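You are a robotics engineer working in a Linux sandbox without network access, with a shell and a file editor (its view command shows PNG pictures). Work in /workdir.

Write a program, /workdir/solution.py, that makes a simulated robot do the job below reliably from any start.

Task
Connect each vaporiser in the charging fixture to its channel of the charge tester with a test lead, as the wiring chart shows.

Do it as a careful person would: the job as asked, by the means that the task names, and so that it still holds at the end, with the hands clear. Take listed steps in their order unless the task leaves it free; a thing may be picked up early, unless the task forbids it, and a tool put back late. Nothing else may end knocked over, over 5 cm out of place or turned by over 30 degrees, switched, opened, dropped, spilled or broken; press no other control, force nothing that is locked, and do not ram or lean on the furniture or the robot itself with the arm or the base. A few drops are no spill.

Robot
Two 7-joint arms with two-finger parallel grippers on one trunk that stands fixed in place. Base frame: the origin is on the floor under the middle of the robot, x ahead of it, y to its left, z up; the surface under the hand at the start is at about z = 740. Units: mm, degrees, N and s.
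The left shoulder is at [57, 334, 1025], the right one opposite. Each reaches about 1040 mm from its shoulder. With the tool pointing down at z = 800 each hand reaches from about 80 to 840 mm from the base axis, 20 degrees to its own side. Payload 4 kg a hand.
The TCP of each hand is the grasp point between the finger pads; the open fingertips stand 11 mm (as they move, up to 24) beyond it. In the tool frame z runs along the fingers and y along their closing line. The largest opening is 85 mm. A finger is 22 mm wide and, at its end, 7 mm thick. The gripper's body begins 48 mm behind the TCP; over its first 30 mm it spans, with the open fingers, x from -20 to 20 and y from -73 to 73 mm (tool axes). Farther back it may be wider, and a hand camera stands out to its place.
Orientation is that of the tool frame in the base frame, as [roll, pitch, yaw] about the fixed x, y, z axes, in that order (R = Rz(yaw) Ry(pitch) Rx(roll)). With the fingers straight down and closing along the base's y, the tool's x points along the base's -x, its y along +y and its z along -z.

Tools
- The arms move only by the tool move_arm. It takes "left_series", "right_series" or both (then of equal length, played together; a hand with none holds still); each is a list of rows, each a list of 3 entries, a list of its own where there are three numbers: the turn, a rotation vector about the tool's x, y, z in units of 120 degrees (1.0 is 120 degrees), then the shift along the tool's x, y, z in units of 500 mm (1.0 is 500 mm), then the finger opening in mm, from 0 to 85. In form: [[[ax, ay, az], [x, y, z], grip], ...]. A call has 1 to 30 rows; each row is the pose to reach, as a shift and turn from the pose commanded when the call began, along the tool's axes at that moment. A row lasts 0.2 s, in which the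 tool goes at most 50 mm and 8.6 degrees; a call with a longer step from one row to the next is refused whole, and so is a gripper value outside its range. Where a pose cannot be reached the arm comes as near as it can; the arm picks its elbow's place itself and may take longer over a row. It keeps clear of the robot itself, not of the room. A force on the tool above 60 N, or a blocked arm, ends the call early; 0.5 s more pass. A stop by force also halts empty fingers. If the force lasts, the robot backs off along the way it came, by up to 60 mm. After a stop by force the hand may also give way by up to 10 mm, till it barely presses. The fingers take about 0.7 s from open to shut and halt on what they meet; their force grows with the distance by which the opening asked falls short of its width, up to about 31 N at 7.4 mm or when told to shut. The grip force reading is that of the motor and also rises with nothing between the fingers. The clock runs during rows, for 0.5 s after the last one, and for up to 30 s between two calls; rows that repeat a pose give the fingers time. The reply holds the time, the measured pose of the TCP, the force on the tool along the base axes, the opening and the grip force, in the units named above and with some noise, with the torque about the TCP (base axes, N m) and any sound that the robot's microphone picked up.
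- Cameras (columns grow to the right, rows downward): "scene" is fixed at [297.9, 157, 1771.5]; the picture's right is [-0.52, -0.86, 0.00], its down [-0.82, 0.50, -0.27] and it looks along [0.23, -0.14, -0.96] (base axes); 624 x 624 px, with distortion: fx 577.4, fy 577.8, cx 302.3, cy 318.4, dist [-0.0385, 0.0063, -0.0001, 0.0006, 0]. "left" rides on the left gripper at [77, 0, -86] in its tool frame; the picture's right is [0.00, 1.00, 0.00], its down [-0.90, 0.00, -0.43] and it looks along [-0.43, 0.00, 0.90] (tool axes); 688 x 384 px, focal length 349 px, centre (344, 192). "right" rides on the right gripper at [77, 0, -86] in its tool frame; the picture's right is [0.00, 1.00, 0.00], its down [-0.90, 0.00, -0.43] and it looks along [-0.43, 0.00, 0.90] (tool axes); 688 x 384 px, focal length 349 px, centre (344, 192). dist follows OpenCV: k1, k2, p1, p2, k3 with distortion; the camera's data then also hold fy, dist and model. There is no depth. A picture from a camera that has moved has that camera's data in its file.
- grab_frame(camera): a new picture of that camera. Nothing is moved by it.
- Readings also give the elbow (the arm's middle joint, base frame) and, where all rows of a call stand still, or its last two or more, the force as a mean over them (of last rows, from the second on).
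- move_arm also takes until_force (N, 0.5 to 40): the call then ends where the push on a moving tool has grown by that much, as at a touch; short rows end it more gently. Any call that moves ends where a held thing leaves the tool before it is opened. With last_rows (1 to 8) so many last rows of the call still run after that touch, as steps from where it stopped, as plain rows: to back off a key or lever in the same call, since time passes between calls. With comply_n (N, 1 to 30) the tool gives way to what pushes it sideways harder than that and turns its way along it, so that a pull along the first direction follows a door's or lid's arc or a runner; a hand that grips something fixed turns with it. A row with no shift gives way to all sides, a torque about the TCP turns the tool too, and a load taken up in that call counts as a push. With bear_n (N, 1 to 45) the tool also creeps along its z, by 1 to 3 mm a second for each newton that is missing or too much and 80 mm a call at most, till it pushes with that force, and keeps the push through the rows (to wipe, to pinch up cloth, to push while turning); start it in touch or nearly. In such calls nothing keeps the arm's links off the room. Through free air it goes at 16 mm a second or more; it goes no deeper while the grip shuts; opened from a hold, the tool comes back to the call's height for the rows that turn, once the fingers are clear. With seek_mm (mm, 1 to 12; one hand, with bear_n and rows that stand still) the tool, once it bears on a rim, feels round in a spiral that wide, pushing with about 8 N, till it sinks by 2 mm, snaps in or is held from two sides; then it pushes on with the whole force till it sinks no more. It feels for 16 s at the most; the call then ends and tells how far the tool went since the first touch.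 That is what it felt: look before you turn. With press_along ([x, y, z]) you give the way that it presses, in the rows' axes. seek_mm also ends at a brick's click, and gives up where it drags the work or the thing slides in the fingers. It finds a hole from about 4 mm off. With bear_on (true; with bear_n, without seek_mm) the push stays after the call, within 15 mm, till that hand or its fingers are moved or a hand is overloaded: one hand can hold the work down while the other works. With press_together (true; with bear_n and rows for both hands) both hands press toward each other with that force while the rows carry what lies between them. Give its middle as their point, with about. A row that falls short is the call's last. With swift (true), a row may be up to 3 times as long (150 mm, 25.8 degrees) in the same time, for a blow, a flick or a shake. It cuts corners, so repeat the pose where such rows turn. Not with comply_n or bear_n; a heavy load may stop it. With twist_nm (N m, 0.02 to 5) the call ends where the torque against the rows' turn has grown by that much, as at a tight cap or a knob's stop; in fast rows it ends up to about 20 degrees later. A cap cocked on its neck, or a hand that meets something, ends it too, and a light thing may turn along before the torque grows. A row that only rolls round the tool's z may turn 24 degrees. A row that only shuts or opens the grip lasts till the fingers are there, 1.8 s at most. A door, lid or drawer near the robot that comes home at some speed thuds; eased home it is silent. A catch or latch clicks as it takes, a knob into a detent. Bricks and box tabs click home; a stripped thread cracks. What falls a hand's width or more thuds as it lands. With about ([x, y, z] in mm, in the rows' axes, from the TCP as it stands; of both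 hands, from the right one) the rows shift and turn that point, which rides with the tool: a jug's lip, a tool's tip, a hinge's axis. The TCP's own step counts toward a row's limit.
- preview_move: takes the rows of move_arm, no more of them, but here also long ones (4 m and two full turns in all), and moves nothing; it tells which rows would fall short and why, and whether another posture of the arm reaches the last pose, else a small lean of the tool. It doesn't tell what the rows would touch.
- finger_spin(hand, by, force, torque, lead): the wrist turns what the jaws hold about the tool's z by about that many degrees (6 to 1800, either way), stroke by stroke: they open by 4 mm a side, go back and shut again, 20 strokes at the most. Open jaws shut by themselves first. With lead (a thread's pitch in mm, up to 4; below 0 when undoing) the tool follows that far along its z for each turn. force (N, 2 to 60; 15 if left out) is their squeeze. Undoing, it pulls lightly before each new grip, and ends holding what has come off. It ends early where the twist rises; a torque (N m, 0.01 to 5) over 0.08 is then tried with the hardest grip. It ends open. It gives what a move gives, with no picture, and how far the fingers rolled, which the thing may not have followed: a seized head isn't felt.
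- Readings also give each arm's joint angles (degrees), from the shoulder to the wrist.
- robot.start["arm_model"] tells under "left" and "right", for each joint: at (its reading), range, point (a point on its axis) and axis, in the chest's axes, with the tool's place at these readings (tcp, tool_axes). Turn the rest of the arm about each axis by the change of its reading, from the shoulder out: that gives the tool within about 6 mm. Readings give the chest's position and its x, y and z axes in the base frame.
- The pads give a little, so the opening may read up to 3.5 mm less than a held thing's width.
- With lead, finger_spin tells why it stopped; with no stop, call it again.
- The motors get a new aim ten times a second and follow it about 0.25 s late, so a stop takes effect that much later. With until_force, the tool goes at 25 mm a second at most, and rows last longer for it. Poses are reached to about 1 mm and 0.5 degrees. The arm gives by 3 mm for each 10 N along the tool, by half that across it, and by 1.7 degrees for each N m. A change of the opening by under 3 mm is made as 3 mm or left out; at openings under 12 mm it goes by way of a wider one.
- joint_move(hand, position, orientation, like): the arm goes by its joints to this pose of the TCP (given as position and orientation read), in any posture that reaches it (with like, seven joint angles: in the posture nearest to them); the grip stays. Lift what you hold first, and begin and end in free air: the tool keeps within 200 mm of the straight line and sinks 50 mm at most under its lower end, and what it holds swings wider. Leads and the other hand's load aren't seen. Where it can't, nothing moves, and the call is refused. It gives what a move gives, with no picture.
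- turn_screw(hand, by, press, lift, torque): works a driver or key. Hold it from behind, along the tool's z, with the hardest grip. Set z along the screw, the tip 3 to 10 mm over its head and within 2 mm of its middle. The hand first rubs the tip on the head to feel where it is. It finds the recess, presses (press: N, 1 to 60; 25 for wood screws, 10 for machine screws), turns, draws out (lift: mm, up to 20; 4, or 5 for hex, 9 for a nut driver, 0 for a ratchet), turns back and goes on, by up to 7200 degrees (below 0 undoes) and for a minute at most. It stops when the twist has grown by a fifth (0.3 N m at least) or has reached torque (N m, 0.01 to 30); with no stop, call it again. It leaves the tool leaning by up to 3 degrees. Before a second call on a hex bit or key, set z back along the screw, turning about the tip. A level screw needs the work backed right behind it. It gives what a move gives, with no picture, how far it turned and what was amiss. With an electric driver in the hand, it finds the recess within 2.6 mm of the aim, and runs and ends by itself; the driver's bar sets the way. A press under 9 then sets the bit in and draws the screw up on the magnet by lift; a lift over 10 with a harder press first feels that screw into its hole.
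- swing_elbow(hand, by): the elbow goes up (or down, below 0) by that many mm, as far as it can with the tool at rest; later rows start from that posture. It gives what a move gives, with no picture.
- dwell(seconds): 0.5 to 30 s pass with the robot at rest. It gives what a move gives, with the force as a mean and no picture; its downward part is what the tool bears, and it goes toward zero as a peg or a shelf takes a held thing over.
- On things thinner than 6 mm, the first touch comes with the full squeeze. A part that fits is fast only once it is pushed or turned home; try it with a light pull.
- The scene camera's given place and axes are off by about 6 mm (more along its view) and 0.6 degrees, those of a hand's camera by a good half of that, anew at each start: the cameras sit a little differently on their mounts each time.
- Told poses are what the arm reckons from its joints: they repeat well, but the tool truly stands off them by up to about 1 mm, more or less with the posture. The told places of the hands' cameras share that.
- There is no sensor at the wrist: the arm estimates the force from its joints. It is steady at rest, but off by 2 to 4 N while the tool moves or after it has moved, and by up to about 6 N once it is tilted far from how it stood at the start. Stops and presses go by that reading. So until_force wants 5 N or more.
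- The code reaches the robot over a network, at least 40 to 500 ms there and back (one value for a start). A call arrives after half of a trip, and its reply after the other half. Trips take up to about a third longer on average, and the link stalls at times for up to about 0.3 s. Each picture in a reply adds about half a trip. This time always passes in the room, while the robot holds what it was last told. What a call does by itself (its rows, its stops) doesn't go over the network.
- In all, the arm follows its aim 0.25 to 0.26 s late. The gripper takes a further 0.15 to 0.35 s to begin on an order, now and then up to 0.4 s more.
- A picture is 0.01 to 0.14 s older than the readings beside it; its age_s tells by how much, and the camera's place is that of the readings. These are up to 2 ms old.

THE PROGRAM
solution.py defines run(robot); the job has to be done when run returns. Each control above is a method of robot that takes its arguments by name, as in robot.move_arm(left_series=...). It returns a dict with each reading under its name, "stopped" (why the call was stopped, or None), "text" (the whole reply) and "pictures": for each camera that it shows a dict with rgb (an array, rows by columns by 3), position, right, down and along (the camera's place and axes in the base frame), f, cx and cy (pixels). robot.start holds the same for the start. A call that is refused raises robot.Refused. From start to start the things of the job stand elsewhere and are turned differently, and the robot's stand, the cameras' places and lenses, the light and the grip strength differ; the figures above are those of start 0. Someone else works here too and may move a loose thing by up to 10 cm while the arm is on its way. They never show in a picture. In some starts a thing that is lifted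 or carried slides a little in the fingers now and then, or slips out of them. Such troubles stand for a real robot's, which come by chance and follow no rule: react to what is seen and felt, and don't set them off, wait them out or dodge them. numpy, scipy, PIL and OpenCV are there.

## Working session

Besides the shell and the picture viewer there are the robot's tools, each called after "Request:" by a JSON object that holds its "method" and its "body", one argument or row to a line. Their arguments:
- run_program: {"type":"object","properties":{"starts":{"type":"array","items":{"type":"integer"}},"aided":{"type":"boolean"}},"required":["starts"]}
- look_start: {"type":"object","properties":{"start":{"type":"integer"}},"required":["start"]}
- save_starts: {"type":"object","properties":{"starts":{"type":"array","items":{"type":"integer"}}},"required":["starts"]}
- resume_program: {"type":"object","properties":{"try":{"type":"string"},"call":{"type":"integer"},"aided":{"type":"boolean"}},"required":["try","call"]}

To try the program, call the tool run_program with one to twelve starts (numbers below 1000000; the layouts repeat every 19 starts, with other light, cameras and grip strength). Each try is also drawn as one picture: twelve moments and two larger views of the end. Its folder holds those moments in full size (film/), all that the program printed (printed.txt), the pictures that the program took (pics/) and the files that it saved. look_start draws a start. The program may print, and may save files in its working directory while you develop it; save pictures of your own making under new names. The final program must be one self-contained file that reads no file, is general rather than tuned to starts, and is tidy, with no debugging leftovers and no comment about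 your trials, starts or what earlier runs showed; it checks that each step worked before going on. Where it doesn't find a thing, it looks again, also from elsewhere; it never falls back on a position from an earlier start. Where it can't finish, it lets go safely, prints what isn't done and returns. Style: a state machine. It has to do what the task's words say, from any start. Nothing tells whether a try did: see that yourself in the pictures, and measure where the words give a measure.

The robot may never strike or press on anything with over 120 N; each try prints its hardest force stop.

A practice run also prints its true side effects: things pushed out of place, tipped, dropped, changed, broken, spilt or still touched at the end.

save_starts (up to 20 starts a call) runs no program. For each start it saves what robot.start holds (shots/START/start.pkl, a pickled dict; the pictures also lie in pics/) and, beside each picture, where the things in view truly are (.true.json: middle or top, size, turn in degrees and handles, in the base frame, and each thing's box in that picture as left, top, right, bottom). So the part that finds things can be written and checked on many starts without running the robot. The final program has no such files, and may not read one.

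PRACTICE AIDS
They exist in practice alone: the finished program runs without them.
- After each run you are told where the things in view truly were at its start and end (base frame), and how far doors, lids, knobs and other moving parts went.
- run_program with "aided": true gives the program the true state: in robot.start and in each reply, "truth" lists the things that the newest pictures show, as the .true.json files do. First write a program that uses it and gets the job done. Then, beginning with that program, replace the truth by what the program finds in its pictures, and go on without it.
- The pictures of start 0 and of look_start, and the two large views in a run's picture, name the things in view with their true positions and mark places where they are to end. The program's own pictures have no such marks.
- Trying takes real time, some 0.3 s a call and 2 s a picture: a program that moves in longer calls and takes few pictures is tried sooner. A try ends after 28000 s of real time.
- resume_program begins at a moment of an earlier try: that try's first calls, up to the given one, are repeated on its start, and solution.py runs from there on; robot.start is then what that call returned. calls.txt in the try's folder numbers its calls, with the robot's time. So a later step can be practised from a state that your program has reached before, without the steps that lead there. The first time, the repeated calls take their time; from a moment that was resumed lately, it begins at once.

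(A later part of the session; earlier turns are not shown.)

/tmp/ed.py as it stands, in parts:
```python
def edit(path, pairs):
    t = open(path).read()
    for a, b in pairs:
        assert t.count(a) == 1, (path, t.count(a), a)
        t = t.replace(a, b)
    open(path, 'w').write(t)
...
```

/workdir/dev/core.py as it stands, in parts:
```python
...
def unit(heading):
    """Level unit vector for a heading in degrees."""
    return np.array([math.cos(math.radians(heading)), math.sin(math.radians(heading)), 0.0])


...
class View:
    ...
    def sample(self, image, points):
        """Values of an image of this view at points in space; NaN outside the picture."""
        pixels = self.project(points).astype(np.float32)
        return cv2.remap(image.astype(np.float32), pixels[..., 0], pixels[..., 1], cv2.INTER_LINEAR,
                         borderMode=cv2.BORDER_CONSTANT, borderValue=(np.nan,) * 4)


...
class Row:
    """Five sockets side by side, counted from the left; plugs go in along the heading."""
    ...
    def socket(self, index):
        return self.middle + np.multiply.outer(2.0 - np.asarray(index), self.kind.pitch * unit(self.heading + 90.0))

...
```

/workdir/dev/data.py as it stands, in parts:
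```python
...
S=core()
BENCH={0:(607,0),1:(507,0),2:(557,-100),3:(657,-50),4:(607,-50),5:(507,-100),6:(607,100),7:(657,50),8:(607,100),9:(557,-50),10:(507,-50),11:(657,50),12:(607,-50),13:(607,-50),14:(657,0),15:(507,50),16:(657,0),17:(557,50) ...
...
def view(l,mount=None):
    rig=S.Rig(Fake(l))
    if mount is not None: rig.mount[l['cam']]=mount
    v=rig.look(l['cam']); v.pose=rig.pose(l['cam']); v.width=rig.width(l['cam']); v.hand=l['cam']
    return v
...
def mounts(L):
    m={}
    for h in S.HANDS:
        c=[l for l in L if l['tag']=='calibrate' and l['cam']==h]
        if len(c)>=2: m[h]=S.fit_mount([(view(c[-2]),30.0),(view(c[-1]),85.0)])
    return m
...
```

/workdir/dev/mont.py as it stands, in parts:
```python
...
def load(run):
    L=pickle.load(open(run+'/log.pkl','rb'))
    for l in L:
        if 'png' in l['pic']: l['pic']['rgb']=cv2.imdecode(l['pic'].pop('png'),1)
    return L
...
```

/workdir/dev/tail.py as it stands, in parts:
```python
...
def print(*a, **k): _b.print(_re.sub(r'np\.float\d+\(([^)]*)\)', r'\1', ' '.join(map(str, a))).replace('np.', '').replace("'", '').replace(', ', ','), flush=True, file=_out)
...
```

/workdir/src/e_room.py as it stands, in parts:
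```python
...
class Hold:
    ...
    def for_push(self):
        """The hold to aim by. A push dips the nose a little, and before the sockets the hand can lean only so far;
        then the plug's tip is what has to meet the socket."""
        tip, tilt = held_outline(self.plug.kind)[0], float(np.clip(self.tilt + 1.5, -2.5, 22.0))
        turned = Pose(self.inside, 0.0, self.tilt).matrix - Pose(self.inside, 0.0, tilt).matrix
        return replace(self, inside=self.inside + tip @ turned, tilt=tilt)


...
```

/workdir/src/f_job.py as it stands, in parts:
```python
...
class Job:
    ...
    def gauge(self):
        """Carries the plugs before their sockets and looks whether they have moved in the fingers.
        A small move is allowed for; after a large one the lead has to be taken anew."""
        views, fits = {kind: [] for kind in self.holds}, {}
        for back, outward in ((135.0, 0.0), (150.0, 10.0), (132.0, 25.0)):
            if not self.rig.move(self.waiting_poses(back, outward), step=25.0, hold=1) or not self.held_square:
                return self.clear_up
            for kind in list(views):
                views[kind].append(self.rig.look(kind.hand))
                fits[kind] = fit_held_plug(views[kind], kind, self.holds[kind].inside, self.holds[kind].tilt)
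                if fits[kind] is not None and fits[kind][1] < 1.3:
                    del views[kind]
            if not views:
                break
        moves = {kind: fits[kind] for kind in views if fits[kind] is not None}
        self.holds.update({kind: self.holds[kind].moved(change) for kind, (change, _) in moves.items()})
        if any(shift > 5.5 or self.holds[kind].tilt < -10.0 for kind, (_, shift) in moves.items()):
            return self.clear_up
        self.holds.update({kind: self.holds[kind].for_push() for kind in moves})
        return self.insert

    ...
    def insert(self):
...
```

```bash
cd /workdir && cat src/c_bench.py src/d_leads.py
```

```text
# ---------------------------------------------------------------- fixture, tester and chart

@dataclass(frozen=True)
class Kind:
    """A kind of plug with its row of sockets, and the hand that works it."""
    name: str
    hand: str
    length: float        # of the plug's body
    width: float
    height: float
    nose: float          # length of the metal nose
    nose_width: float
    pitch: float         # between sockets
    socket: tuple        # width and height of a socket's rim
    housing: tuple       # half length and height of what holds the sockets
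    setback: float       # the fingers take the body this far behind its middle


SMALL = Kind("small", "left", 24.0, 13.0, 8.0, 7.0, 8.5, 48.0, (11.3, 5.3), (132.0, 53.0), 2.0)
LARGE = Kind("large", "right", 26.0, 17.0, 9.0, 9.0, 12.0, 42.0, (14.5, 6.8), (117.0, 82.0), 4.0)
KINDS = (SMALL, LARGE)
OTHER = {SMALL: LARGE, LARGE: SMALL}
BENCH_HEIGHT = 740.0
SOCKET_HEIGHT = 40.0
SOCKET_SHADE = 1.3      # seen from above, a socket's dark opening appears this far below its axis
LINE = 64
HUES = {"red": 0.0, "yellow": 48.0, "green": 130.0, "blue": 222.0}


@dataclass
class Row:
    """Five sockets side by side, counted from the left; plugs go in along the heading."""
    kind: Kind
    middle: np.ndarray
    heading: float

    def socket(self, index):
        return self.middle + np.multiply.outer(2.0 - np.asarray(index), self.kind.pitch * unit(self.heading + 90.0))

    def patch(self, index, across, up):
        """Points on the face around a socket, as the rows and columns of an upright picture."""
        return self.socket(index) + across[None, :, None] * unit(self.heading - 90.0) + up[:, None, None] * UP

    @property
    def mat(self):
        return self.middle[2] + SOCKET_SHADE - SOCKET_HEIGHT


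def colour_masks(rgb):
    """A mask for each strong colour, once the palest things in the picture are made neutral."""
    smooth = cv2.blur(rgb, (3, 3)).astype(np.float32) / 255.0
    pale = smooth.min(axis=2)
    white = smooth[pale >= np.percentile(pale, 98)].mean(axis=0)
    hue, saturation, value = cv2.split(cv2.cvtColor(smooth * (white.mean() / white), cv2.COLOR_RGB2HSV))
    return {name: (np.abs(wrap(hue - wanted)) < 13.0) & (saturation > 0.48) & (value > 0.2)
            for name, wanted in HUES.items()}


def blobs(mask, least):
    """Pixel lists (column, row) of the connected parts of a mask that have at least so many pixels."""
    count, labels, stats, _ = cv2.connectedComponentsWithStats(mask.astype(np.uint8))
    return [np.argwhere(labels == k)[:, ::-1].astype(float) for k in range(1, count) if stats[k, 4] >= least]


def one_of_each(found):
    """Every way to take one of the largest few blobs of each colour."""
    choices = [[]]
    for parts in found:
        choices = [taken + [part] for taken in choices for part in sorted(parts, key=len)[-4:]]
    return choices


def find_fixture(view):
    """Rough middle of the row of vaporiser sockets, from the coloured vaporisers lying side by side."""
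    level = BENCH_HEIGHT + SOCKET_HEIGHT
    found = [[view.meet(part, UP, level) for part in blobs(mask, 150)] for mask in colour_masks(view.rgb).values()]
    for parts in sorted(one_of_each(found), key=lambda parts: -sum(map(len, parts))):
        fronts = np.array([np.median(part[part[:, 0] < np.percentile(part[:, 0], 30)], axis=0) for part in parts])
        gaps = np.diff(np.sort(fronts[:, 1]))
        slots = np.clip(np.round(gaps / SMALL.pitch), 1, 2)
        miss = max(np.abs(gaps - slots * SMALL.pitch).max(), np.ptp(fronts[:, 0]) / 2.0)
        if slots.sum() <= 4 and miss < 14.0:
            return fronts.mean(axis=0)
    return None


def socket_likeness(view, kind, near):
    """How much darker a socket-sized spot is than each of its four sides, for every pixel."""
    corners = view.project([near, near + [0.0, kind.socket[0], 0.0], near + [0.0, 0.0, kind.socket[1]]])
    wide, high = (np.linalg.norm(corner - corners[0]) for corner in corners[1:])
    size = (2 * int(0.3 * wide) + 1, 2 * int(0.25 * high) + 1)
    spot = cv2.blur(view.rgb.max(axis=2).astype(np.float32), size) + 8.0
    shifts = ((0, 1.1 * wide), (0, -1.1 * wide), (1.15 * high, 0), (-1.15 * high, 0))
    sides = np.min([ndimage.shift(spot, shift, order=1, mode="nearest") for shift in shifts], axis=0)
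    return np.clip(1.0 - spot / sides, 0.0, 0.6)


def socket_pixel(view, row, index):
    """Middle of a socket in the picture, looked for near where the row has it."""
    across, up = np.arange(-13.0, 13.1, 0.25), np.arange(7.0, -7.1, -0.25)
    points = row.patch(index, across, up)
    patch = view.sample(view.rgb, points)
    if np.isnan(patch).any():
        return None
    odd = np.linalg.norm(patch - np.median(patch.reshape(-1, 3), axis=0), axis=2)
    odd = np.clip(odd / (np.percentile(odd, 92) + 1e-6) - 0.25, 0.0, 0.4)
    wide, high = (2 * int(2.0 * side) + 1 for side in row.kind.socket)
    fit = cv2.GaussianBlur(cv2.blur(odd, (wide, high), borderType=cv2.BORDER_CONSTANT), (0, 0), 2.0)
    weight = np.maximum(fit - 0.93 * fit.max(), 0.0)
    return view.project((points * weight[..., None]).sum(axis=(0, 1)) / weight.sum())


def find_row(view, kind, near):
    """The row of five sockets that a view shows near a place, or None."""
    likeness = socket_likeness(view, kind, near)
    middles = near + np.mgrid[-45:45:1.5, -90:90:2.0, -12:12.1:2.0].reshape(3, -1).T
    best, row = 0.0, None
    for heading in (0.0, -2.0, 2.0, -4.0, 4.0):
        offsets = Row(kind, np.zeros(3), heading).socket(np.arange(5))
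        score = np.sqrt(values_at(likeness, view.project(middles[:, None] + offsets))).mean(axis=1)
        if score.max() > best:
            best, row = score.max(), Row(kind, middles[score.argmax()], heading)
    if best < 0.4:
        return None
    for _ in range(2):
        pixels = [socket_pixel(view, row, index) for index in range(5)]
        if any(pixel is None for pixel in pixels):
            return None
        fit = optimize.least_squares(
            lambda p: (view.project(Row(kind, p[:3], p[3]).socket(np.arange(5))) - pixels).ravel(),
            np.r_[row.middle, row.heading], loss="soft_l1", f_scale=0.3)
        row = Row(kind, fit.x[:3], fit.x[3])
    return row if np.abs(fit.fun).max() < 1.5 else None


def vaporiser_colours(view, row):
    """Colour names of the vaporisers from the left, or None unless all five are there."""
    masks, names = colour_masks(view.rgb), []
    for index in range(5):
        points = row.patch(index, np.arange(-14.0, 14.1), np.arange(-8.0, 8.1))
        shares = {name: np.nanmean(view.sample(mask, points)) for name, mask in masks.items()}
        name = max(shares, key=shares.get)
        names.append(name if shares[name] > 0.35 else "white")
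    return names if len(set(names)) == 5 else None


def glyph(ink):
    """The figure in a patch of ink, cut out and scaled to a standard size."""
    solid = ink > 0.45 * ink.max()
    rows, columns = np.flatnonzero(solid.any(axis=1)), np.flatnonzero(solid.any(axis=0))
    figure = cv2.resize(ink[rows[0]:rows[-1] + 1, columns[0]:columns[-1] + 1], (14, 20), interpolation=cv2.INTER_AREA)
    figure = cv2.GaussianBlur(figure, (0, 0), 0.9).ravel()
    return (figure - figure.mean()) / (np.linalg.norm(figure - figure.mean()) + 1e-9)


def channel_figures(view, row):
    """The figure printed over each socket of the tester, or None."""
    figures = []
    for index in range(5):
        patch = view.sample(view.rgb.mean(axis=2), row.patch(index, np.arange(-13.0, 13.1, 0.4), np.arange(35.5, 8.0, -0.4)))
        if np.isnan(patch).any():
            return None
        figures.append(glyph(np.clip(1.0 - patch / np.percentile(patch, 75, axis=1, keepdims=True), 0.0, 1.0)))
    return np.array(figures)


def find_swatches(view):
    """The chart's four coloured swatches, which stand in one column: name -> pixels."""
    masks = colour_masks(view.rgb)
    found = [[part for part in blobs(mask, 120) if len(part) > 0.8 * cv2.contourArea(cv2.convexHull(part.astype(np.float32)))]
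             for mask in masks.values()]
    best, best_miss = None, 0.3
    for parts in one_of_each(found):
        middles = np.array(sorted((part.mean(axis=0) for part in parts), key=lambda pixel: pixel[1]))
        sizes = np.sqrt([len(part) for part in parts])
        steps = np.diff(middles, axis=0)
        if steps[:, 1].min() > 0.4 * sizes.mean() and steps[:, 1].sum() < 6.0 * sizes.mean():
            miss = max(np.ptp(steps[:, 0] / steps[:, 1]), 0.5 * np.ptp(sizes) / sizes.mean())
            if miss < best_miss:
                best, best_miss = dict(zip(masks, parts)), miss
    return best


def flat_chart(view, swatches):
    """Ink of the chart seen square on, its lines LINE pixels apart, and the pixel of each swatch in it."""
    names = sorted(swatches, key=lambda name: -swatches[name][:, 1].mean())
    middles = np.array([swatches[name].mean(axis=0) for name in names])
    gaps = np.linalg.norm(np.diff(middles, axis=0), axis=1)
    lines = np.r_[2, 2 + np.cumsum(np.round(gaps / gaps.min()))]
    # Lines of print are level, so their direction in the picture fixes which way the card faces.
    rays = view.rays(middles)
    pixels = np.concatenate([swatches[name] - middle for name, middle in zip(names, middles)])
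    column = (middles[-1] - middles[0]) / (middles[-1, 1] - middles[0, 1])
    upright = np.c_[pixels[:, 0] - pixels[:, 1] * column[0], pixels[:, 1]]
    slope = np.polyfit(upright[:, 0], upright[:, 1], 1)[0]
    along = view.rays(middles.mean(axis=0) + [1.0 + slope * column[0], slope])
    right = np.cross(np.cross(view.rays(middles.mean(axis=0)), along), UP)
    right *= -np.sign(right @ view.axes[0]) / np.linalg.norm(right)
    # The swatches are evenly spaced on a line, which gives their depths up to a common scale.
    system = np.zeros((12, 10))
    for k, (ray, line) in enumerate(zip(rays, lines)):
        system[3 * k:3 * k + 3, :6] = np.c_[np.eye(3), line * np.eye(3)]
        system[3 * k:3 * k + 3, 6 + k] = -ray
    solution = np.linalg.svd(system)[2][-1]
    top, down = np.split(solution[:6] * np.sign(solution[6]) / np.linalg.norm(solution[3:6]), 2)
    down_steps, right_steps = np.mgrid[0:8 * LINE, -1.5 * LINE:12.5 * LINE] / LINE
    points = view.place + top + down_steps[..., None] * down + right_steps[..., None] * right
    grey = np.nan_to_num(view.sample(view.rgb.mean(axis=2), points))
    paper = cv2.morphologyEx(grey, cv2.MORPH_CLOSE, np.ones((LINE // 2, LINE // 2), np.uint8))
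    return 1.0 - (grey + 1.0) / (paper + 1.0), {name: (1.5 * LINE, line * LINE) for name, line in zip(names, lines)}


def last_figure(ink, start, dash):
    """The figure that ends the chart line running from `start` through a dash, or None."""
    slope = (dash[:, 1].mean() - start[1]) / (dash[:, 0].mean() - start[0])
    rows, columns = np.mgrid[-26:27, dash[:, 0].max() + 6:1.95 * dash[:, 0].mean() - 0.95 * start[0]]
    strip = values_at(ink, np.stack([columns, rows + start[1] + slope * (columns - start[0])], axis=-1))
    inked = np.flatnonzero(strip.max(axis=0) > 0.5 * strip[:, :120].max())
    spaces = np.flatnonzero(np.diff(inked) > 5)
    if not len(spaces):
        return None
    first, last = inked[spaces[-1] + 1], inked[-1]
    return glyph(strip[:, first - 2:last + 3]) if 6 <= last - first <= 32 else None


def read_chart(view, figures):
    """Colour name -> index of the tester socket that bears the same figure, or None."""
    swatches = find_swatches(view)
    if swatches is None:
        return None
    ink, starts = flat_chart(view, swatches)
    strokes = blobs(ink > 0.4 * np.percentile(ink[100:400, 170:700], 98), 100)
    dashes = [part for part in strokes if np.ptp(part[:, 0]) > 55 and np.ptp(part[:, 1]) < 16
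              and 330 < part[:, 0].mean() < 530 and 0.7 * LINE < part[:, 1].mean() < 6.5 * LINE]
    spare = {round(dash[:, 1].mean() / LINE) * LINE for dash in dashes} - {start[1] for start in starts.values()}
    if len(dashes) != 5 or len(spare) != 1:
        return None
    starts["white"] = (starts["red"][0], spare.pop())
    read = [last_figure(ink, start, min(dashes, key=lambda dash: abs(dash[:, 1].mean() - start[1])))
            for start in starts.values()]
    if any(figure is None for figure in read):
        return None
    likeness = np.array(read) @ figures.T
    channels = likeness.argmax(axis=1)
    if len(set(channels)) < 5 or likeness.max(axis=1).min() < 0.6:
        return None
    return dict(zip(starts, channels.tolist()))


# ---------------------------------------------------------------- leads on the mat

RELIEF = 9.0            # length of the sleeve behind a plug's body
CABLE = 3.5
CABLE_LENGTH = 420.0    # from sleeve to sleeve
SPAN = CABLE_LENGTH + 2.0 * RELIEF + (SMALL.length + LARGE.length) / 2.0     # between the plugs of a taut lead


@dataclass(eq=False)
class Plug:
    """A level plug; its place is the middle of its body and its heading that of its nose."""
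    kind: Kind
    place: np.ndarray
    heading: float
    score: float = 0.0
    on_side: bool = False

    @property
    def shape(self):
        """Its measures as it lies."""
        kind = self.kind
        return replace(kind, width=kind.height, height=kind.width, nose_width=kind.socket[1] - 2.3) if self.on_side else kind

    def point(self, ahead, left=0.0):
        return self.place + np.multiply.outer(ahead, unit(self.heading)) + np.multiply.outer(left, unit(self.heading + 90.0))

    @property
    def tail(self):
        return self.point(-self.kind.length / 2.0 - RELIEF)


def unhidden(view):
    """Pixels that the hand's own fingers leave free."""
    tip, half = fingertip(view.opening), view.opening / 2.0
    corners = view.project(view.tool.to_base([[-11, -half, tip], [-11, half, tip], [11, 0, tip]]))
    rows, columns = np.indices(view.rgb.shape[:2])
    return (rows < corners[2, 1] - 4) | ((columns > corners[0, 0] + 1) & (columns < corners[1, 0] - 1))


def against_mat(view):
    """Each pixel's red, green and blue as multiples of the green mat's, which fills most of the view."""
    smooth = cv2.GaussianBlur(view.rgb.astype(np.float32), (0, 0), 0.6) + 6.0
    middle = smooth[20:240, 190:500].reshape(-1, 3)
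    tint = middle[:, 1] / middle[:, 0]
    low, high = np.percentile(tint, [50, 80])
    return smooth / np.median(middle[(tint >= low) & (tint <= high)], axis=0)


def whiteness(view):
    """0 on the mat and 1 on a lead or any other pale thing, also where it is so bright that its tint is lost."""
    red, green, _ = cv2.split(against_mat(view))
    pale = np.clip((np.log(red / green) - 0.07) / 0.2, 0.0, 1.0) * np.clip((green - 0.3) / 0.2, 0.0, 1.0)
    glaring = (cv2.GaussianBlur(view.rgb[..., 0].astype(np.float32), (0, 0), 0.6) - 225.0) / 22.0
    return np.maximum(pale, np.minimum(glaring, 1.0))


def bareness(view):
    """Where the view shows the bare mat, lit or shaded."""
    red, green, blue = cv2.split(cv2.blur(against_mat(view), (3, 3)))
    return (np.abs(np.log(red / green)) < 0.2) & (np.abs(np.log(blue / green)) < 0.15) & (green > 0.35)


def plug_probes(kind, slant):
    """Points (ahead, left, up, from the body's middle) that must look white (+) or not (-), with weights.
    `slant` is the direction from the camera, in the same axes, per unit of depth."""
    half_length, half_width = kind.length / 2.0, kind.width / 2.0
    swell = 0.36 * kind.height * np.abs(slant)
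    long, wide, tip = half_length + swell[0], half_width + swell[1], half_length + kind.nose + abs(slant[0])
    groups = []

    def add(weight, aheads, lefts):
        points = np.array([(a, side * left, 0.0) for a in aheads for left in lefts for side in (-1.0, 1.0)])
        groups.append(np.c_[points, np.full(len(points), weight / len(points))])

    body = np.linspace(2.0 - half_length, half_length - 2.0, 7)
    add(0.15, body, [0.5 * half_width])
    add(0.3, body, [wide - 1.0])
    add(-0.3, body, [wide + 1.0])
    add(0.12, [1.0 - long], [4.2, half_width - 1.5])
    add(-0.2, [-long - 1.0, -long - 4.0], [4.6, half_width - 1.0])
    add(0.12, -half_length - np.array([3.0, 7.0, 11.0, 14.0]), [0.5])
    add(0.2, [tip - 1.0, tip - 3.5], [1.0, kind.nose_width / 2.0 - 1.5])
    add(-0.16, [tip + 1.0], [1.0, kind.nose_width / 2.0 - 1.5])
    add(-0.08, [tip + 4.0], [0.5])
    return np.concatenate(groups)


def fit_plug(view, white, guess, turns, reach):
    """The plug that best fits a whiteness image, of those so far turned and shifted from a guess. A perfect fit scores 1."""
    def best_of(plug, turns, shifts):
        best = replace(plug, score=-9.0)
        for heading in plug.heading + turns:
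            axes = np.array([unit(heading), unit(heading + 90.0), UP])
            ray = axes @ (plug.place - view.place)
            probes = plug_probes(plug.shape, ray[:2] / -ray[2])
            places = plug.place + np.array([(a, b, 0.0) for a in shifts for b in shifts]) @ axes
            seen = values_at(white, view.project(places[:, None] + probes[:, :3] @ axes))
            scores = 1.0 - np.abs(seen - (probes[:, 3] > 0)) @ np.abs(probes[:, 3])
            if scores.max() > best.score:
                best = replace(plug, place=places[scores.argmax()], heading=heading, score=scores.max())
        return best

    plug = best_of(guess, np.asarray(turns, float), np.arange(-reach, reach + 0.1, 1.0))
    plug = best_of(plug, np.arange(-6.0, 6.1, 2.0), np.arange(-1.5, 1.6, 0.5))
    return best_of(plug, np.arange(-1.5, 1.6, 0.5), np.arange(-0.6, 0.61, 0.2))


def looks_seated(view, plug):
    """Whether a view from above shows a plug's body ending just where it does at this place."""
    white, kind = whiteness(view), plug.kind
    sides = np.array([-1.0, 1.0]) * (kind.width / 2.0 - 1.8)
    body, behind = (np.array([values_at(white, view.project(plug.point(ahead - kind.length / 2.0, sides))) for ahead in aheads])
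                    for aheads in ((3.0, 6.0, 9.0), (-2.5, -3.5)))
    return body.mean() > 0.75 and behind.mean(axis=0).min() < 0.5


def held_outline(kind):
    """A plug's tip, and the two edges that bound it as the hand camera sees it: (ahead, left, up) from its middle."""
    half = kind.length / 2.0
    return np.array([[half + kind.nose, 0.0, 0.0], [half + kind.nose - 1.8, 0.0, kind.socket[1] / 2.0 - 1.4],
                     [0.5 - half, 0.0, 0.5 - kind.height / 2.0]])


def fit_held_plug(views, kind, inside, tilt):
    """How a plug has moved in the fingers, from how far it reaches in views over different parts of the mat:
    its shift along the tool's x and z and the dip of its nose, and by how much its ends look out of place.
    None if its ends aren't seen."""
    camera, steps = views[0].tool.to_tool(views[0].place), np.arange(0.0, 45.0, 0.25)
    tints = [np.log(red / green) for red, green, _ in (cv2.split(against_mat(view)) for view in views)]

    def seen_end(way, lefts):
        points = inside + np.multiply.outer(steps, [-way, 0.0, 0.0])[:, None] + np.multiply.outer(lefts, [0.0, 1.0, 0.0])
        tint = np.min([values_at(image, view.project(view.tool.to_base(points))) for view, image in zip(views, tints)], axis=0)
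        end = np.argmax(tint[:-10].mean(axis=1) < 0.5 * np.median(tint[:24]))
        return way * steps[end] if end > 0 and abs(tint[end + 6:end + 10].mean()) < 0.09 else np.nan

    def misses(change):
        rays = inside + [change[0], 0.0, change[1]] + held_outline(kind)[1:] @ Pose(inside, 0.0, tilt + change[2]).matrix - camera
        ends = inside[0] - camera[0] - rays[:, 0] * (inside[2] - camera[2]) / rays[:, 2]
        return np.r_[(ends - seen) / 0.4, change / [2.0, 2.5, 15.0]]

    seen = np.array([seen_end(1.0, [-1.5, 0.0, 1.5]), seen_end(-1.0, np.array([-1.0, 1.0]) * (kind.width / 2.0 - 2.0))])
    if np.isnan(seen).any():
        return None
    return optimize.least_squares(misses, np.zeros(3)).x, 0.4 * np.abs(misses(np.zeros(3))).max()


def disc(width):
    return cv2.getStructuringElement(cv2.MORPH_ELLIPSE, (width, width))


def wider_than(mask, width):
    """The parts of a mask that a disc of this width fits into."""
    return cv2.morphologyEx(mask.astype(np.uint8), cv2.MORPH_OPEN, disc(width)) > 0


class MatMap:
    """Top view of the mat at one millimetre a cell, pieced together from views that look down on it."""

    def __init__(self, views, low, high, level):
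        self.low, self.level = np.array(low, float), level
        cells = np.moveaxis(np.mgrid[low[0]:high[0], low[1]:high[1]], 0, -1)
        self.points = np.dstack([cells, np.full(cells.shape[:2], level + 2.5)])
        self.views, self.whites = views, [whiteness(view) for view in views]
        layers, faults = [], []
        for view, white in zip(views, self.whites):
            red = cv2.GaussianBlur(view.rgb[..., 0].astype(np.float32), (0, 0), 0.6)
            shine = red / (cv2.medianBlur(view.rgb[..., 0].copy(), 31) + 5.0)
            layer = view.sample(np.dstack([white, shine, bareness(view), unhidden(view)]), self.points)
            layers.append(np.nan_to_num(layer))
            faults.append(np.where(layer[..., 3] > 0.99, np.abs(view.project(self.points)[..., 1] - 135.0), np.inf))
        self.source = np.argmin(faults, axis=0)
        self.seen = np.isfinite(np.min(faults, axis=0))
        layer = np.take_along_axis(np.array(layers), self.source[None, ..., None], axis=0)[0] * self.seen[..., None]
        self.white, self.shine, self.bare = layer[..., 0], layer[..., 1], layer[..., 2] > 0.5

    def extent(self):
        """The cells within the mat's outline."""
        joined = ~wider_than(~wider_than(self.bare, 7), 25)
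        joined &= joined.sum(axis=0) > 0.45 * self.seen.sum(axis=0)
        outline = cv2.convexHull(max(blobs(joined, 1), key=len).astype(np.int32))
        return cv2.fillConvexPoly(np.zeros(self.bare.shape, np.uint8), outline, 1) > 0

    def at(self, layer, points):
        cells = np.asarray(points)[..., :2] - self.low
        return ndimage.map_coordinates(layer.astype(np.float32, copy=False), [cells[..., 0], cells[..., 1]], order=1)

    def cell(self, points):
        """Index of the cells nearest to these points."""
        return tuple(np.clip(np.round(points[..., :2] - self.low).astype(int), 0, np.array(self.seen.shape) - 1).T)

    def headroom(self, heights, points):
        """The least height of these points over the raised cells of a layer of heights."""
        under = heights[self.cell(points)]
        return np.min(points[:, 2] - self.level - under, where=under > 0.0, initial=np.inf)

    def clutter(self, plug):
        """How high leads lie in each cell, with this plug left out."""
        kind, white = plug.shape, (self.white > 0.5).astype(np.uint8)
        view = self.views[self.source[self.cell(plug.place)]]
        corners = [plug.point(a * (kind.length / 2.0 + RELIEF), b * (kind.width / 2.0 + 1.2)) + c * kind.height / 2.0 * UP
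                   for a, b, c in itertools.product((-1, 1), repeat=3)]
        cells = view.meet(view.project(corners), UP, self.level + 2.5)[:, :2] - self.low
        cv2.fillConvexPoly(white, cv2.convexHull(np.round(16.0 * cells[:, ::-1]).astype(np.int32)), 0, shift=4)
        return np.where(wider_than(white, 9), LARGE.height, CABLE * cv2.medianBlur(white, 3))

    def plugs(self, where):
        """The plugs that lie in these cells, best fits first."""
        depth = cv2.distanceTransform(((self.white > 0.5) & self.seen).astype(np.uint8), cv2.DIST_L2, 5)
        depth = cv2.GaussianBlur(depth, (0, 0), 2.0) * where
        peaks = np.argwhere((depth == ndimage.maximum_filter(depth, 9)) & (depth > 3.2) & (depth < 16.0))
        fits, tried = [], []
        for cell in sorted(map(tuple, peaks), key=lambda cell: -depth[cell]):
            near = self.low + cell
            known = tried + [plug.place[:2] for plug in fits if plug.score > 0.85]
            if len(tried) < 60 and all(np.linalg.norm(place - near) > 8.0 for place in known):
                tried.append(near)
                fits += self.fits_at(cell, False, 0.55) if depth[cell] > 4.2 else []
                fits += self.fits_at(cell, True, 0.8) if depth[cell] < 6.0 else []
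        plugs = []
        for plug in sorted(fits, key=lambda plug: -plug.score):
            if all(np.linalg.norm(plug.place - other.place) > 12.0 for other in plugs):
                plugs.append(plug)
        return plugs

    def fits_at(self, cell, on_side, least):
        """Plugs of either kind that fit around a cell with at least this score."""
        view, white = self.views[self.source[cell]], self.whites[self.source[cell]]
        guesses = [Plug(kind, np.r_[self.low + cell, self.level], 0.0, on_side=on_side) for kind in KINDS]
        fits = [fit_plug(view, white, replace(guess, place=guess.place + guess.shape.height / 2.0 * UP), range(0, 360, 10), 6.0)
                for guess in guesses]
        return [plug for plug in fits if plug.score > least]

    def trace(self, plug, ends):
        """Follows every smooth white line from a plug for the length of a cable.
        Returns, for each of the plugs `ends`, the cost of the best way there."""
        stride, turns = 3.0, np.array([0.0, 3.5, -3.5, 8.0, -8.0, 14.0, -14.0, 22.0, -22.0])
        ridge = cv2.GaussianBlur(self.white * np.clip((self.shine - 1.05) / 0.45, 0.3, 1.0), (0, 0), 0.8)
        ridge = np.minimum(ridge / 0.8, 1.0)
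        places, headings, costs = plug.tail[None, :2], np.array([plug.heading + 180.0]), np.zeros(1)
        results = np.full(len(ends), np.inf)
        for count in range(1, int((CABLE_LENGTH + 25.0) / stride)):
            parents = np.repeat(np.arange(len(costs)), len(turns))
            turn = np.tile(turns, len(costs))
            headings = headings[parents] + turn
            places = places[parents] + stride * np.c_[np.cos(np.radians(headings)), np.sin(np.radians(headings))]
            costs = costs[parents] + 1.0 - self.at(ridge, places) + (turn / 18.0) ** 2
            order = np.argsort(costs)[:6000]
            keys = np.round(np.c_[places[order] / 1.2, headings[order] / 6.0]) @ [1e6, 1e3, 1.0]
            keep = order[np.sort(np.unique(keys, return_index=True)[1])[:1200]]
            places, headings, costs = places[keep], headings[keep], costs[keep]
            if count * stride > CABLE_LENGTH - 60.0:
                for k, end in enumerate(ends):
                    gaps = end.tail[:2] - places
                    length = count * stride + gaps @ unit(end.heading)[:2]
                    total = (costs + (np.linalg.norm(gaps, axis=1) / 2.5) ** 2 + (wrap(headings - end.heading) / 20.0) ** 2
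                             + 12.0 * np.log1p(((length - CABLE_LENGTH) / 12.0) ** 2))
                    results[k] = min(results[k], total.min())
        return results
```

```bash
cd /workdir && sed -n 280,315p src/f_job.py; cat dev/rec.py dev/tail.py; cat dev/sum.sh; cat /tmp/ed.py; ls runs | tail -30
```

```text
        """Looks at the chosen plugs again from close above, and takes them."""
        rig = self.rig
        rig.opening.update({kind.hand: 50.0 for kind in self.grasps})
        above = {kind.hand: grasp.pose.shifted(70.0 * UP) for kind, grasp in self.grasps.items()}
        if not self.reach_in({hand: [pose.shifted(50.0 * UP), pose] for hand, pose in above.items()}):
            return self.missed(self.grasps)
        for kind, grasp in self.grasps.items():
            plug, place = grasp.plug, np.round(grasp.plug.place[:2])
            close_up = MatMap([rig.look(kind.hand)], place - 55.0, place + 55.0, self.level)
            seen = fit_plug(close_up.views[0], close_up.whites[0], plug, (-8, 0, 8), 4.0)
            still_there = seen.score > min(0.6, 0.72 * plug.score)
            grasp = self.room.plan_grasp(seen, len(self.grasps) == 1, close_up) if still_there else None
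            if grasp is None:
                return self.missed([kind])
            self.grasps[kind] = grasp
        blocked = self.take(self.grasps)
        if blocked:
            return self.missed(blocked)
        return self.lift if len(self.holds) == 2 else self.tow

    def take(self, grasps):
        """Lowers the fingers around plugs and shuts them. Returns the kinds for which that failed."""
        rig, poses = self.rig, {kind.hand: grasp.pose for kind, grasp in grasps.items()}
        rig.grip({kind.hand: grasp.opening for kind, grasp in grasps.items()})
        start = {hand: pose.shifted(45.0 * UP) for hand, pose in poses.items()}
        rig.move(start)
        rig.trim(start)
        rig.move({hand: pose.shifted(2.5 * UP) for hand, pose in poses.items()}, step=5.0, until_force=7.0)
        if any(rig.pose(hand).place[2] > pose.place[2] + 4.5 for hand, pose in poses.items()):
            return list(grasps)
        rig.move(poses)
        rig.trim({hand: pose for hand, pose in poses.items() if not pose.roll})
        return self.shut(grasps)

    def shut(self, grasps):
        """Shuts the fingers on plugs, or opens them again if any of these isn't caught. Returns those kinds."""

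# ---- recording wrapper (development only)
import pickle as _pk, time as _tm
class _Rec:
    def __init__(s, robot):
        s._r = robot; s.start = robot.start; s.Refused = robot.Refused; s.log = []; s.last = robot.start; s.tag = ''; s.n = 0; s.truth = None; s.widths = []
    def __getattr__(s, name):
        f = getattr(s._r, name)
        def call(**kw):
            r = f(**kw); s.n += 1
            if name == 'grab_frame':
                c = kw['camera']; s.truth = r.get('truth')
                s.log.append(dict(tag=s.tag, cam=c, pic=r['pictures'][c], call=s.n, state={k: v for k, v in s.last.items() if k not in ('pictures', 'arm_model')}, truth=r.get('truth')))
            elif name != 'preview_move':
                s.last = r; s.widths.append((r['left_gripper_width'], r['right_gripper_width']))
                if (r.get('stopped') and 'until_force' not in kw) or (r.get('heard') and 'snap' not in str(r.get('heard'))): print('   [%d]' % s.n, name, 'stopped:', str(r.get('stopped'))[:90], 'heard:', r.get('heard'))
            return r
        return call
    def save(s):
        for l in s.log:
            l['pic'] = dict(l['pic']); l['pic']['png'] = cv2.imencode('.png', l['pic'].pop('rgb'))[1]
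        _pk.dump(s.log, open('log.pkl', 'wb'))

# ---- debug tail (development only)
import builtins as _b, re as _re
_out = open('log.txt', 'w')
def print(*a, **k): _b.print(_re.sub(r'np\.float\d+\(([^)]*)\)', r'\1', ' '.join(map(str, a))).replace('np.', '').replace("'", '').replace(', ', ','), flush=True, file=_out)
def _f(a): return np.round(np.asarray(a, float), 1).tolist()
def _pp(p): return '%s y%.0f t%.0f r%.0f' % (_f(p.place), p.yaw, p.tilt, p.roll)
def _near(truth, name, place):
    c = [t for t in truth or [] if t['name'] == name]
    if not c: return None
    t = min(c, key=lambda t: np.linalg.norm(np.array(t['centre']) - place))
    return _f(np.array(t['centre']) - place), round(t['yaw'] + 90), t.get('tilt')
import io as _io
_RESUME = None; _snaps = []; _rooms = []; _base = [0]
class _P(_pk.Pickler):
    def persistent_id(s, o):
        if isinstance(o, Kind): return ('kind', o.name, o.height)
        if isinstance(o, type) and globals().get(o.__name__) is o and o.__module__ == Job.__module__: return ('cls', o.__name__)
        if isinstance(o, Room): return ('room', o._idx)
class _U(_pk.Unpickler):
    def persistent_load(s, p):
        if p[0] == 'kind': return next(k for k in globals().get('_ALLKINDS', KINDS) if k.name == p[1] and k.height == p[2])
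        if p[0] == 'cls': return globals()[p[1]]
        views, low, high, level, rows, seated = _U(_io.BytesIO(s.rooms[p[1]])).load()
        for v in views: v.rgb = cv2.imdecode(v.rgb, 1)
        return Room(MatMap(views, low, high, level), rows, seated)
def _dumps(o): b = _io.BytesIO(); _P(b).dump(o); return b.getvalue()
_ri = Room.__init__
def _room_init(s, m, rows, seated):
    import copy
    _ri(s, m, rows, seated); s._idx = len(_rooms); vs = [copy.copy(v) for v in m.views]
    for v in vs: v.rgb = cv2.imencode('.png', v.rgb)[1]
    _rooms.append(_dumps((vs, m.low, m.low + m.seen.shape, m.level, rows, seated)))
Room.__init__ = _room_init
def _snap(s, name):
    _snaps.append((s.rig.robot.n, name, _dumps(({k: v for k, v in s.__dict__.items() if k != 'rig'}, s.rig.mount, s.rig.opening))))
def _restore(s):
    snaps, rooms = _pk.load(open('/workdir/runs/%s/snaps.pkl' % _RESUME[0], 'rb'))
    n, name, blob = [x for x in snaps if x[0] == _RESUME[1] and (len(_RESUME) < 3 or x[1] == _RESUME[2])][0]
    u = _U(_io.BytesIO(blob)); u.rooms = rooms; d, s.rig.mount, s.rig.opening = u.load(); s.__dict__.update(d); s.rig.robot.n = n
    return getattr(s, _RESUME[3] if len(_RESUME) > 3 else name)
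class _Job(Job):
    def work(s):
        R = s.rig.robot
        state = _restore(s) if _RESUME else s.begin
        while state is not None:
            R.tag = name = state.__name__
            _snap(s, name)
            if name == 'survey' and (len(s.seated[LARGE]) >= _LEADS or s.surveys >= _SURVEYS): break
            t = _tm.time(); state = state()
            if name not in ('release', 'begin', 'find_bench', 'calibrate', 'read_wiring', 'survey') and (name, state and state.__name__) not in (('insert', 'release'), ('clear_up', 'inspect'), ('inspect', 'survey'), ('lift', 'gauge'), ('gauge', 'insert'), ('make_room', 'choose'), ('rake', 'inspect'), ('carry', 'insert')): print('[%d] %.0fs %s -> %s' % (R.n, R.last['clock'], name, state and state.__name__), s.note(name), flush=True)
    def note(s, name):
        R = s.rig.robot
        if name == 'find_sockets': return [(_f(r.middle), round(r.heading, 1)) for r in s.rows.values()]
        if name == 'choose' and s.lead and s.open_links and s.grasps: return s.lead.sure, s.make_way, [(_pp(g.pose), g.opening, round(g.cost)) for g in s.grasps.values() if g]
        if name == 'make_room': return _f(s.stroke[0].place), _pp(s.stroke[1]), s.stroke[2]
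        if name == 'pick': return [(g and (_pp(g.pose), g.opening, round(g.plug.score, 2))) for g in s.grasps.values()], [s.rig.width(k.hand) for k in s.grasps]
        return ''
    def set_down(s, kind, wanted, anchor):
        spot = super().set_down(kind, wanted, anchor); print('    set_down', kind.name, _f(spot), 'anchor', _f(anchor)); return spot
    def gauge(s):
        R = s.rig.robot; was = dict(s.holds); _fits.clear(); r = super().gauge()
        for k, h in was.items():
            f = [x for kk, x in _fits if kk is k]
            if f: print('    G', k.name[0], 't%d r%d' % (h.tilt, h.roll), [x and round(float(x[1]), 1) for x in f], _f(f[-1][0]) if len(f) == 3 and f[-1] else '', _DBG and len(f) == 3 and (s.rig.look(k.hand) and _near(R.truth, k.name + ' plug', s.rig.pose(k.hand).to_base(h.inside))) or '')
        return r
    def put_back(s):
        print('    put_back widths', [s.rig.width(h) for h in HANDS]); r = super().put_back(); print('    ends', [_f(e) for e in s.ends.values()]); return r
    def push_home(s, kind, up, left):
        ok = super().push_home(kind, up, left)
        p = s.rig.pose(kind.hand); c = p.to_base(s.holds[kind].inside) - s.rows[kind].socket(s.link[kind])
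        if not ok or up or left: print('    push', kind.name, up, left, ok, 'plug-socket', _f(c), 'tilt %.1f' % p.tilt, _f(s.rig.force(kind.hand)))
        return ok
    def take(s, grasps):
        r = super().take(grasps)
        if r: print('    take failed', [k.name for k in r], [(_f(s.rig.pose(k.hand).place - g.pose.place)) for k, g in grasps.items()], 'widths', s.rig.robot.widths[-3:])
        return r
_fits = []; _fh = fit_held_plug
def fit_held_plug(views, kind, *a):
    r = _fh(views, kind, *a); _fits.append((kind, r)); return r
_pair = pair_plugs
def pair_plugs(*a):
    leads = _pair(*a)
    print('    leads', [([(int(p.place[0]), int(p.place[1]), round(p.score, 2)) + ('^',) * p.on_side for p in l.plugs.values()], l.sure) for l in leads])
    return leads
_tow = Room.plan_tow
def _pt(s, held, stuck):
    r = _tow(s, held, stuck); print('    tow', held.kind.name, 'stuck', _f(stuck.place), [x if x is None else _f(x) for x in r]); return r
Room.plan_tow = _pt
_ls = looks_seated
def looks_seated(view, plug):
    r = _ls(view, plug)
    if not r: print('    DOUBT', plug.kind.name, _f(plug.place))
    return r
_move = Rig.move
def _mv(s, paths, *a, **k):
    ok = _move(s, paths, *a, **k)
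    if not ok and not s.reading['stopped'] and not k.get('until_force'): print('    SHORT', {h: (_pp(s.pose(h)), _pp(p[-1] if isinstance(p, list) else p), s.reading[h + '_joint angles']) for h, p in paths.items()})
    return ok
Rig.move = _mv
if _DBG == 2:
    _pg = Room.plan_grasp
    def _pg2(s, plug, to_tow=False, close_up=None):
        g = _pg(s, plug, to_tow, close_up)
        if g and close_up and g.cost < 1:
            t = float(np.random.default_rng(int(plug.place[0] * 7)).choice([-10, -5, 0, 8, 14, 20])); spot = plug.point(-plug.kind.setback)
            p = Pose(spot, g.pose.yaw, t); p = p.shifted(spot - p.to_base([0.0, 0.0, fingertip(g.opening)]))
            low = p.to_base([(x, 0, fingertip(plug.kind.width)) for x in (-9.0, 9.0)])[:, 2].min()
            g = Grasp(plug, p.shifted((s.level + 0.7 - low) * UP), g.opening, 0)
        return g
    Room.plan_grasp = _pg2
def run(robot):
    R = _Rec(robot)
    t = _tm.time()
    try: _Job(R).work()
    finally: R.save(); _pk.dump((_snaps, _rooms), open('snaps.pkl', 'wb')); print('real', round(_tm.time() - t))
#!/bin/bash
for d in "$@"; do s=${d##*start}; echo "== $d (layout $((s%19))) G: $(grep -E '^    G ' $d/log.txt | grep -E '\[(None,)*[0-9.]+\]  $' | sed -E 's/.*[,\[]([0-9.]+)\].*/\1/' | sort -n | tr '\n' ' ')"; grep -v "^    leads" $d/log.txt | grep -v -E '^    G .*\[(None,)*[0-9.]+\]  $' | grep -v "find_sockets -> read_wiring" | grep -v "pick -> lift" | grep -v "finish" | grep -v "lift -> tug" | grep -v "tug -> gauge" | grep -v "clear_up -> put_back" | grep -v "put_back -> clear_up" | grep -v "^real" | grep -v -E "choose -> pick \((True|False)_?,False_?,\[\([^)]*,[0-9]\),\([^)]*,[0-9]\)\]\)" | cut -c1-170; done
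def edit(path, pairs):
    t = open(path).read()
    for a, b in pairs:
        assert t.count(a) == 1, (path, t.count(a), a)
        t = t.replace(a, b)
    open(path, 'w').write(t)
def between(path, a, b, new):
    t = open(path).read(); assert t.count(a) == 1, (t.count(a), a); i = t.index(a); j = t.index(b, i + 1)
    open(path, 'w').write(t[:i] + new + t[j:])
021_start42
021_start44
021_start45
021_start46
021_start50
021_start52
021_start55
021_start56
022_start56
023_start1
023_start2
023_start3
024_start52
025_start52
026_start52
027_start52
028_start56
029_start56
030_start12
030_start18
030_start29
030_start35
030_start4
030_start52
030_start56
030_start7
031_start56
032_start56
033_start56
034_start56
```

```bash
cd /workdir && cat > /tmp/e1.py <<'EOF'
import sys; sys.path.insert(0,'/tmp')
from ed import *
edit('src/e_room.py', [("np.clip(self.tilt + 1.5, -2.5, 22.0)", "np.clip(self.tilt + 1.5, -0.5, 22.0)")])
edit('src/f_job.py', [("self.holds[kind].tilt < -10.0", "self.holds[kind].tilt < -9.0")])
EOF
python3 /tmp/e1.py; cat dev/data.py; cat py; ls runs/030_start56; cat runs/030_start56/printed.txt | tail -30
```

```text
import sys,glob,numpy as np,cv2,importlib.util
sys.path.insert(0,'/workdir/dev')
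from mont import load,mont
np.set_printoptions(suppress=True,linewidth=200,precision=2)
def core():
    src=''.join(open(f).read() for f in sorted(glob.glob('/workdir/src/*.py')))
    open('/workdir/dev/core.py','w').write(src)
    import core as c
    return c
S=core()
BENCH={0:(607,0),1:(507,0),2:(557,-100),3:(657,-50),4:(607,-50),5:(507,-100),6:(607,100),7:(657,50),8:(607,100),9:(557,-50),10:(507,-50),11:(657,50),12:(607,-50),13:(607,-50),14:(657,0),15:(507,50),16:(657,0),17:(557,50),18:(657,-50)}
RUNS={int(r.split('start')[1]):r for r in sorted(glob.glob('/workdir/runs/009_*')+glob.glob('/workdir/runs/010_*')+glob.glob('/workdir/runs/011_*'))}
class Fake:
    def __init__(s,l): s.start=l['state']; s.l=l
    def grab_frame(s,camera): return {'pictures':{camera:s.l['pic']}}
def view(l,mount=None):
    rig=S.Rig(Fake(l))
    if mount is not None: rig.mount[l['cam']]=mount
    v=rig.look(l['cam']); v.pose=rig.pose(l['cam']); v.width=rig.width(l['cam']); v.hand=l['cam']
    return v
def up(im): return np.ascontiguousarray(im[::-1,::-1])
def mounts(L):
    m={}
    for h in S.HANDS:
        c=[l for l in L if l['tag']=='calibrate' and l['cam']==h]
        if len(c)>=2: m[h]=S.fit_mount([(view(c[-2]),30.0),(view(c[-1]),85.0)])
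    return m
def room_of(L,i,st,seated=None,m=None):
    F,y0=BENCH[st%19]; m=m or mounts(L)
    views=[view(l,m[l['cam']]) for l in L[i:i+6]]
    rows={S.SMALL:S.Row(S.SMALL,np.array([F,y0+190,778.7]),0.),S.LARGE:S.Row(S.LARGE,np.array([F,y0-95,778.7]),0.)}
    mid=np.array([F,y0+190.])
    mm=S.MatMap(views,mid-[345,680],mid+[80,210],740.)
    return S.Room(mm,rows,seated or {k:set() for k in S.KINDS})
def show_room(room,plugs=()):
    mm=room.map
    im=np.dstack([mm.white*255,np.maximum(mm.white*255,room.floor*70),np.maximum(mm.white*255,room.heights*2)]).astype(np.uint8)
    for p in plugs:
        c=(p.place[:2]-mm.low); cv2.circle(im,(int(c[1]),int(c[0])),12,(255,0,0) if p.kind is S.SMALL else (255,255,0),1)
    return up(im)
def show_room(room,plugs=()):
    mm=room.map; w=mm.white*160
    im=np.dstack([w,np.maximum(w,room.floor*70),w]).astype(np.uint8)
    im[...,2]=np.where(room.heights>0,120+room.heights,im[...,2]); im[...,0]=np.where(room.heights>100,255,im[...,0]); im[~mm.seen]//=2
    for p in plugs:
        c=(p.place[:2]-mm.low); cv2.circle(im,(int(c[1]),int(c[0])),12,(255,0,0) if p.kind is S.SMALL else (255,255,0),1)
    return up(im)
#!/bin/bash
PYTHONPATH=/workdir/dev:$PYTHONPATH exec python3 "$@"
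calls.txt
film
film.png
log.pkl
log.txt
pics
printed.txt
snaps.pkl
solution.py
```

```bash
cd /workdir && cat dev/mont.py; cat > /tmp/ins.py <<'EOF'
from data import *
import sys
out=[]
for d in sorted(glob.glob('/workdir/runs/030_*')):
    st=int(d.split('start')[1]); L=load(d); m=mounts(L)
    F,y0=BENCH[st%19]
    ins=[l for l in L if l['tag']=='inspect'][-2:]
    txt=open(d+'/log.txt').read()
    import re
    nums=re.findall(r'find_sockets -> read_wiring (.*)',txt)[0]
    rws=eval(nums)
    for l in ins:
        v=view(l,m[l['cam']]); kind=S.SMALL if l['cam']=='left' else S.LARGE
        r=[r for r in rws if (r[0][1]>y0+50)==(kind is S.SMALL)][0]
        row=S.Row(kind,np.array(r[0]),r[1]); lvl=np.mean([q[0][2] for q in rws])+1.3-40
        tiles=[]
        for i in range(5):
            p=row.socket(i)-kind.length/2*S.unit(row.heading); p[2]=lvl+40
            a,b=np.mgrid[18:-32:-0.25,16:-16:-0.25]
            pts=p+a[...,None]*S.unit(row.heading)+b[...,None]*S.unit(row.heading+90)
            t=np.nan_to_num(v.sample(v.rgb,pts)).astype(np.uint8).copy()
            cv2.rectangle(t,(int(64-kind.width*2),int(72-kind.length*2)),(int(64+kind.width*2),int(72+kind.length*2)),(255,0,0),1)
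            tiles.append(t)
        out.append(np.hstack(tiles))
im=np.vstack([np.hstack(out[i:i+2]) for i in range(0,len(out),2)])
cv2.imwrite('v/a.png',im[...,::-1])
print(im.shape)
EOF
./py /tmp/ins.py
```

```text
import sys,pickle,numpy as np,cv2
def load(run):
    L=pickle.load(open(run+'/log.pkl','rb'))
    for l in L:
        if 'png' in l['pic']: l['pic']['rgb']=cv2.imdecode(l['pic'].pop('png'),1)
    return L
def mont(ims,cols,out='/workdir/v/a.png',scale=1):
    ims=[cv2.resize(i,None,fx=scale,fy=scale,interpolation=cv2.INTER_CUBIC if scale>1 else cv2.INTER_AREA) if scale!=1 else i for i in ims]
    ims=[np.dstack([i]*3) if i.ndim==2 else i for i in ims]
    h=max(i.shape[0] for i in ims);w=max(i.shape[1] for i in ims)
    rows=-(-len(ims)//cols)
    W=np.zeros((h*rows,w*cols,3),np.uint8)
    for k,i in enumerate(ims):
        W[(k//cols)*h:(k//cols)*h+i.shape[0],(k%cols)*w:(k%cols)*w+i.shape[1]]=i
    cv2.imwrite(out,W[...,::-1])
if __name__=='__main__':
    L=load(sys.argv[1])
    idx=eval(sys.argv[2]); cols=int(sys.argv[3]); sc=float(sys.argv[4]) if len(sys.argv)>4 else 1
    ims=[]
    for i in idx:
        im=L[i]['pic']['rgb']
        im=np.ascontiguousarray(im[::-1,::-1] if L[i]['cam']!='scene' else im)
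        cv2.putText(im,f"{i} {L[i]['cam']} {L[i]['tag']} c{L[i].get('call','')}",(3,im.shape[0]-6),0,0.45,(255,255,0),1)
        ims.append(im)
    mont(ims,cols,scale=sc)
(1600, 1280, 3)
```

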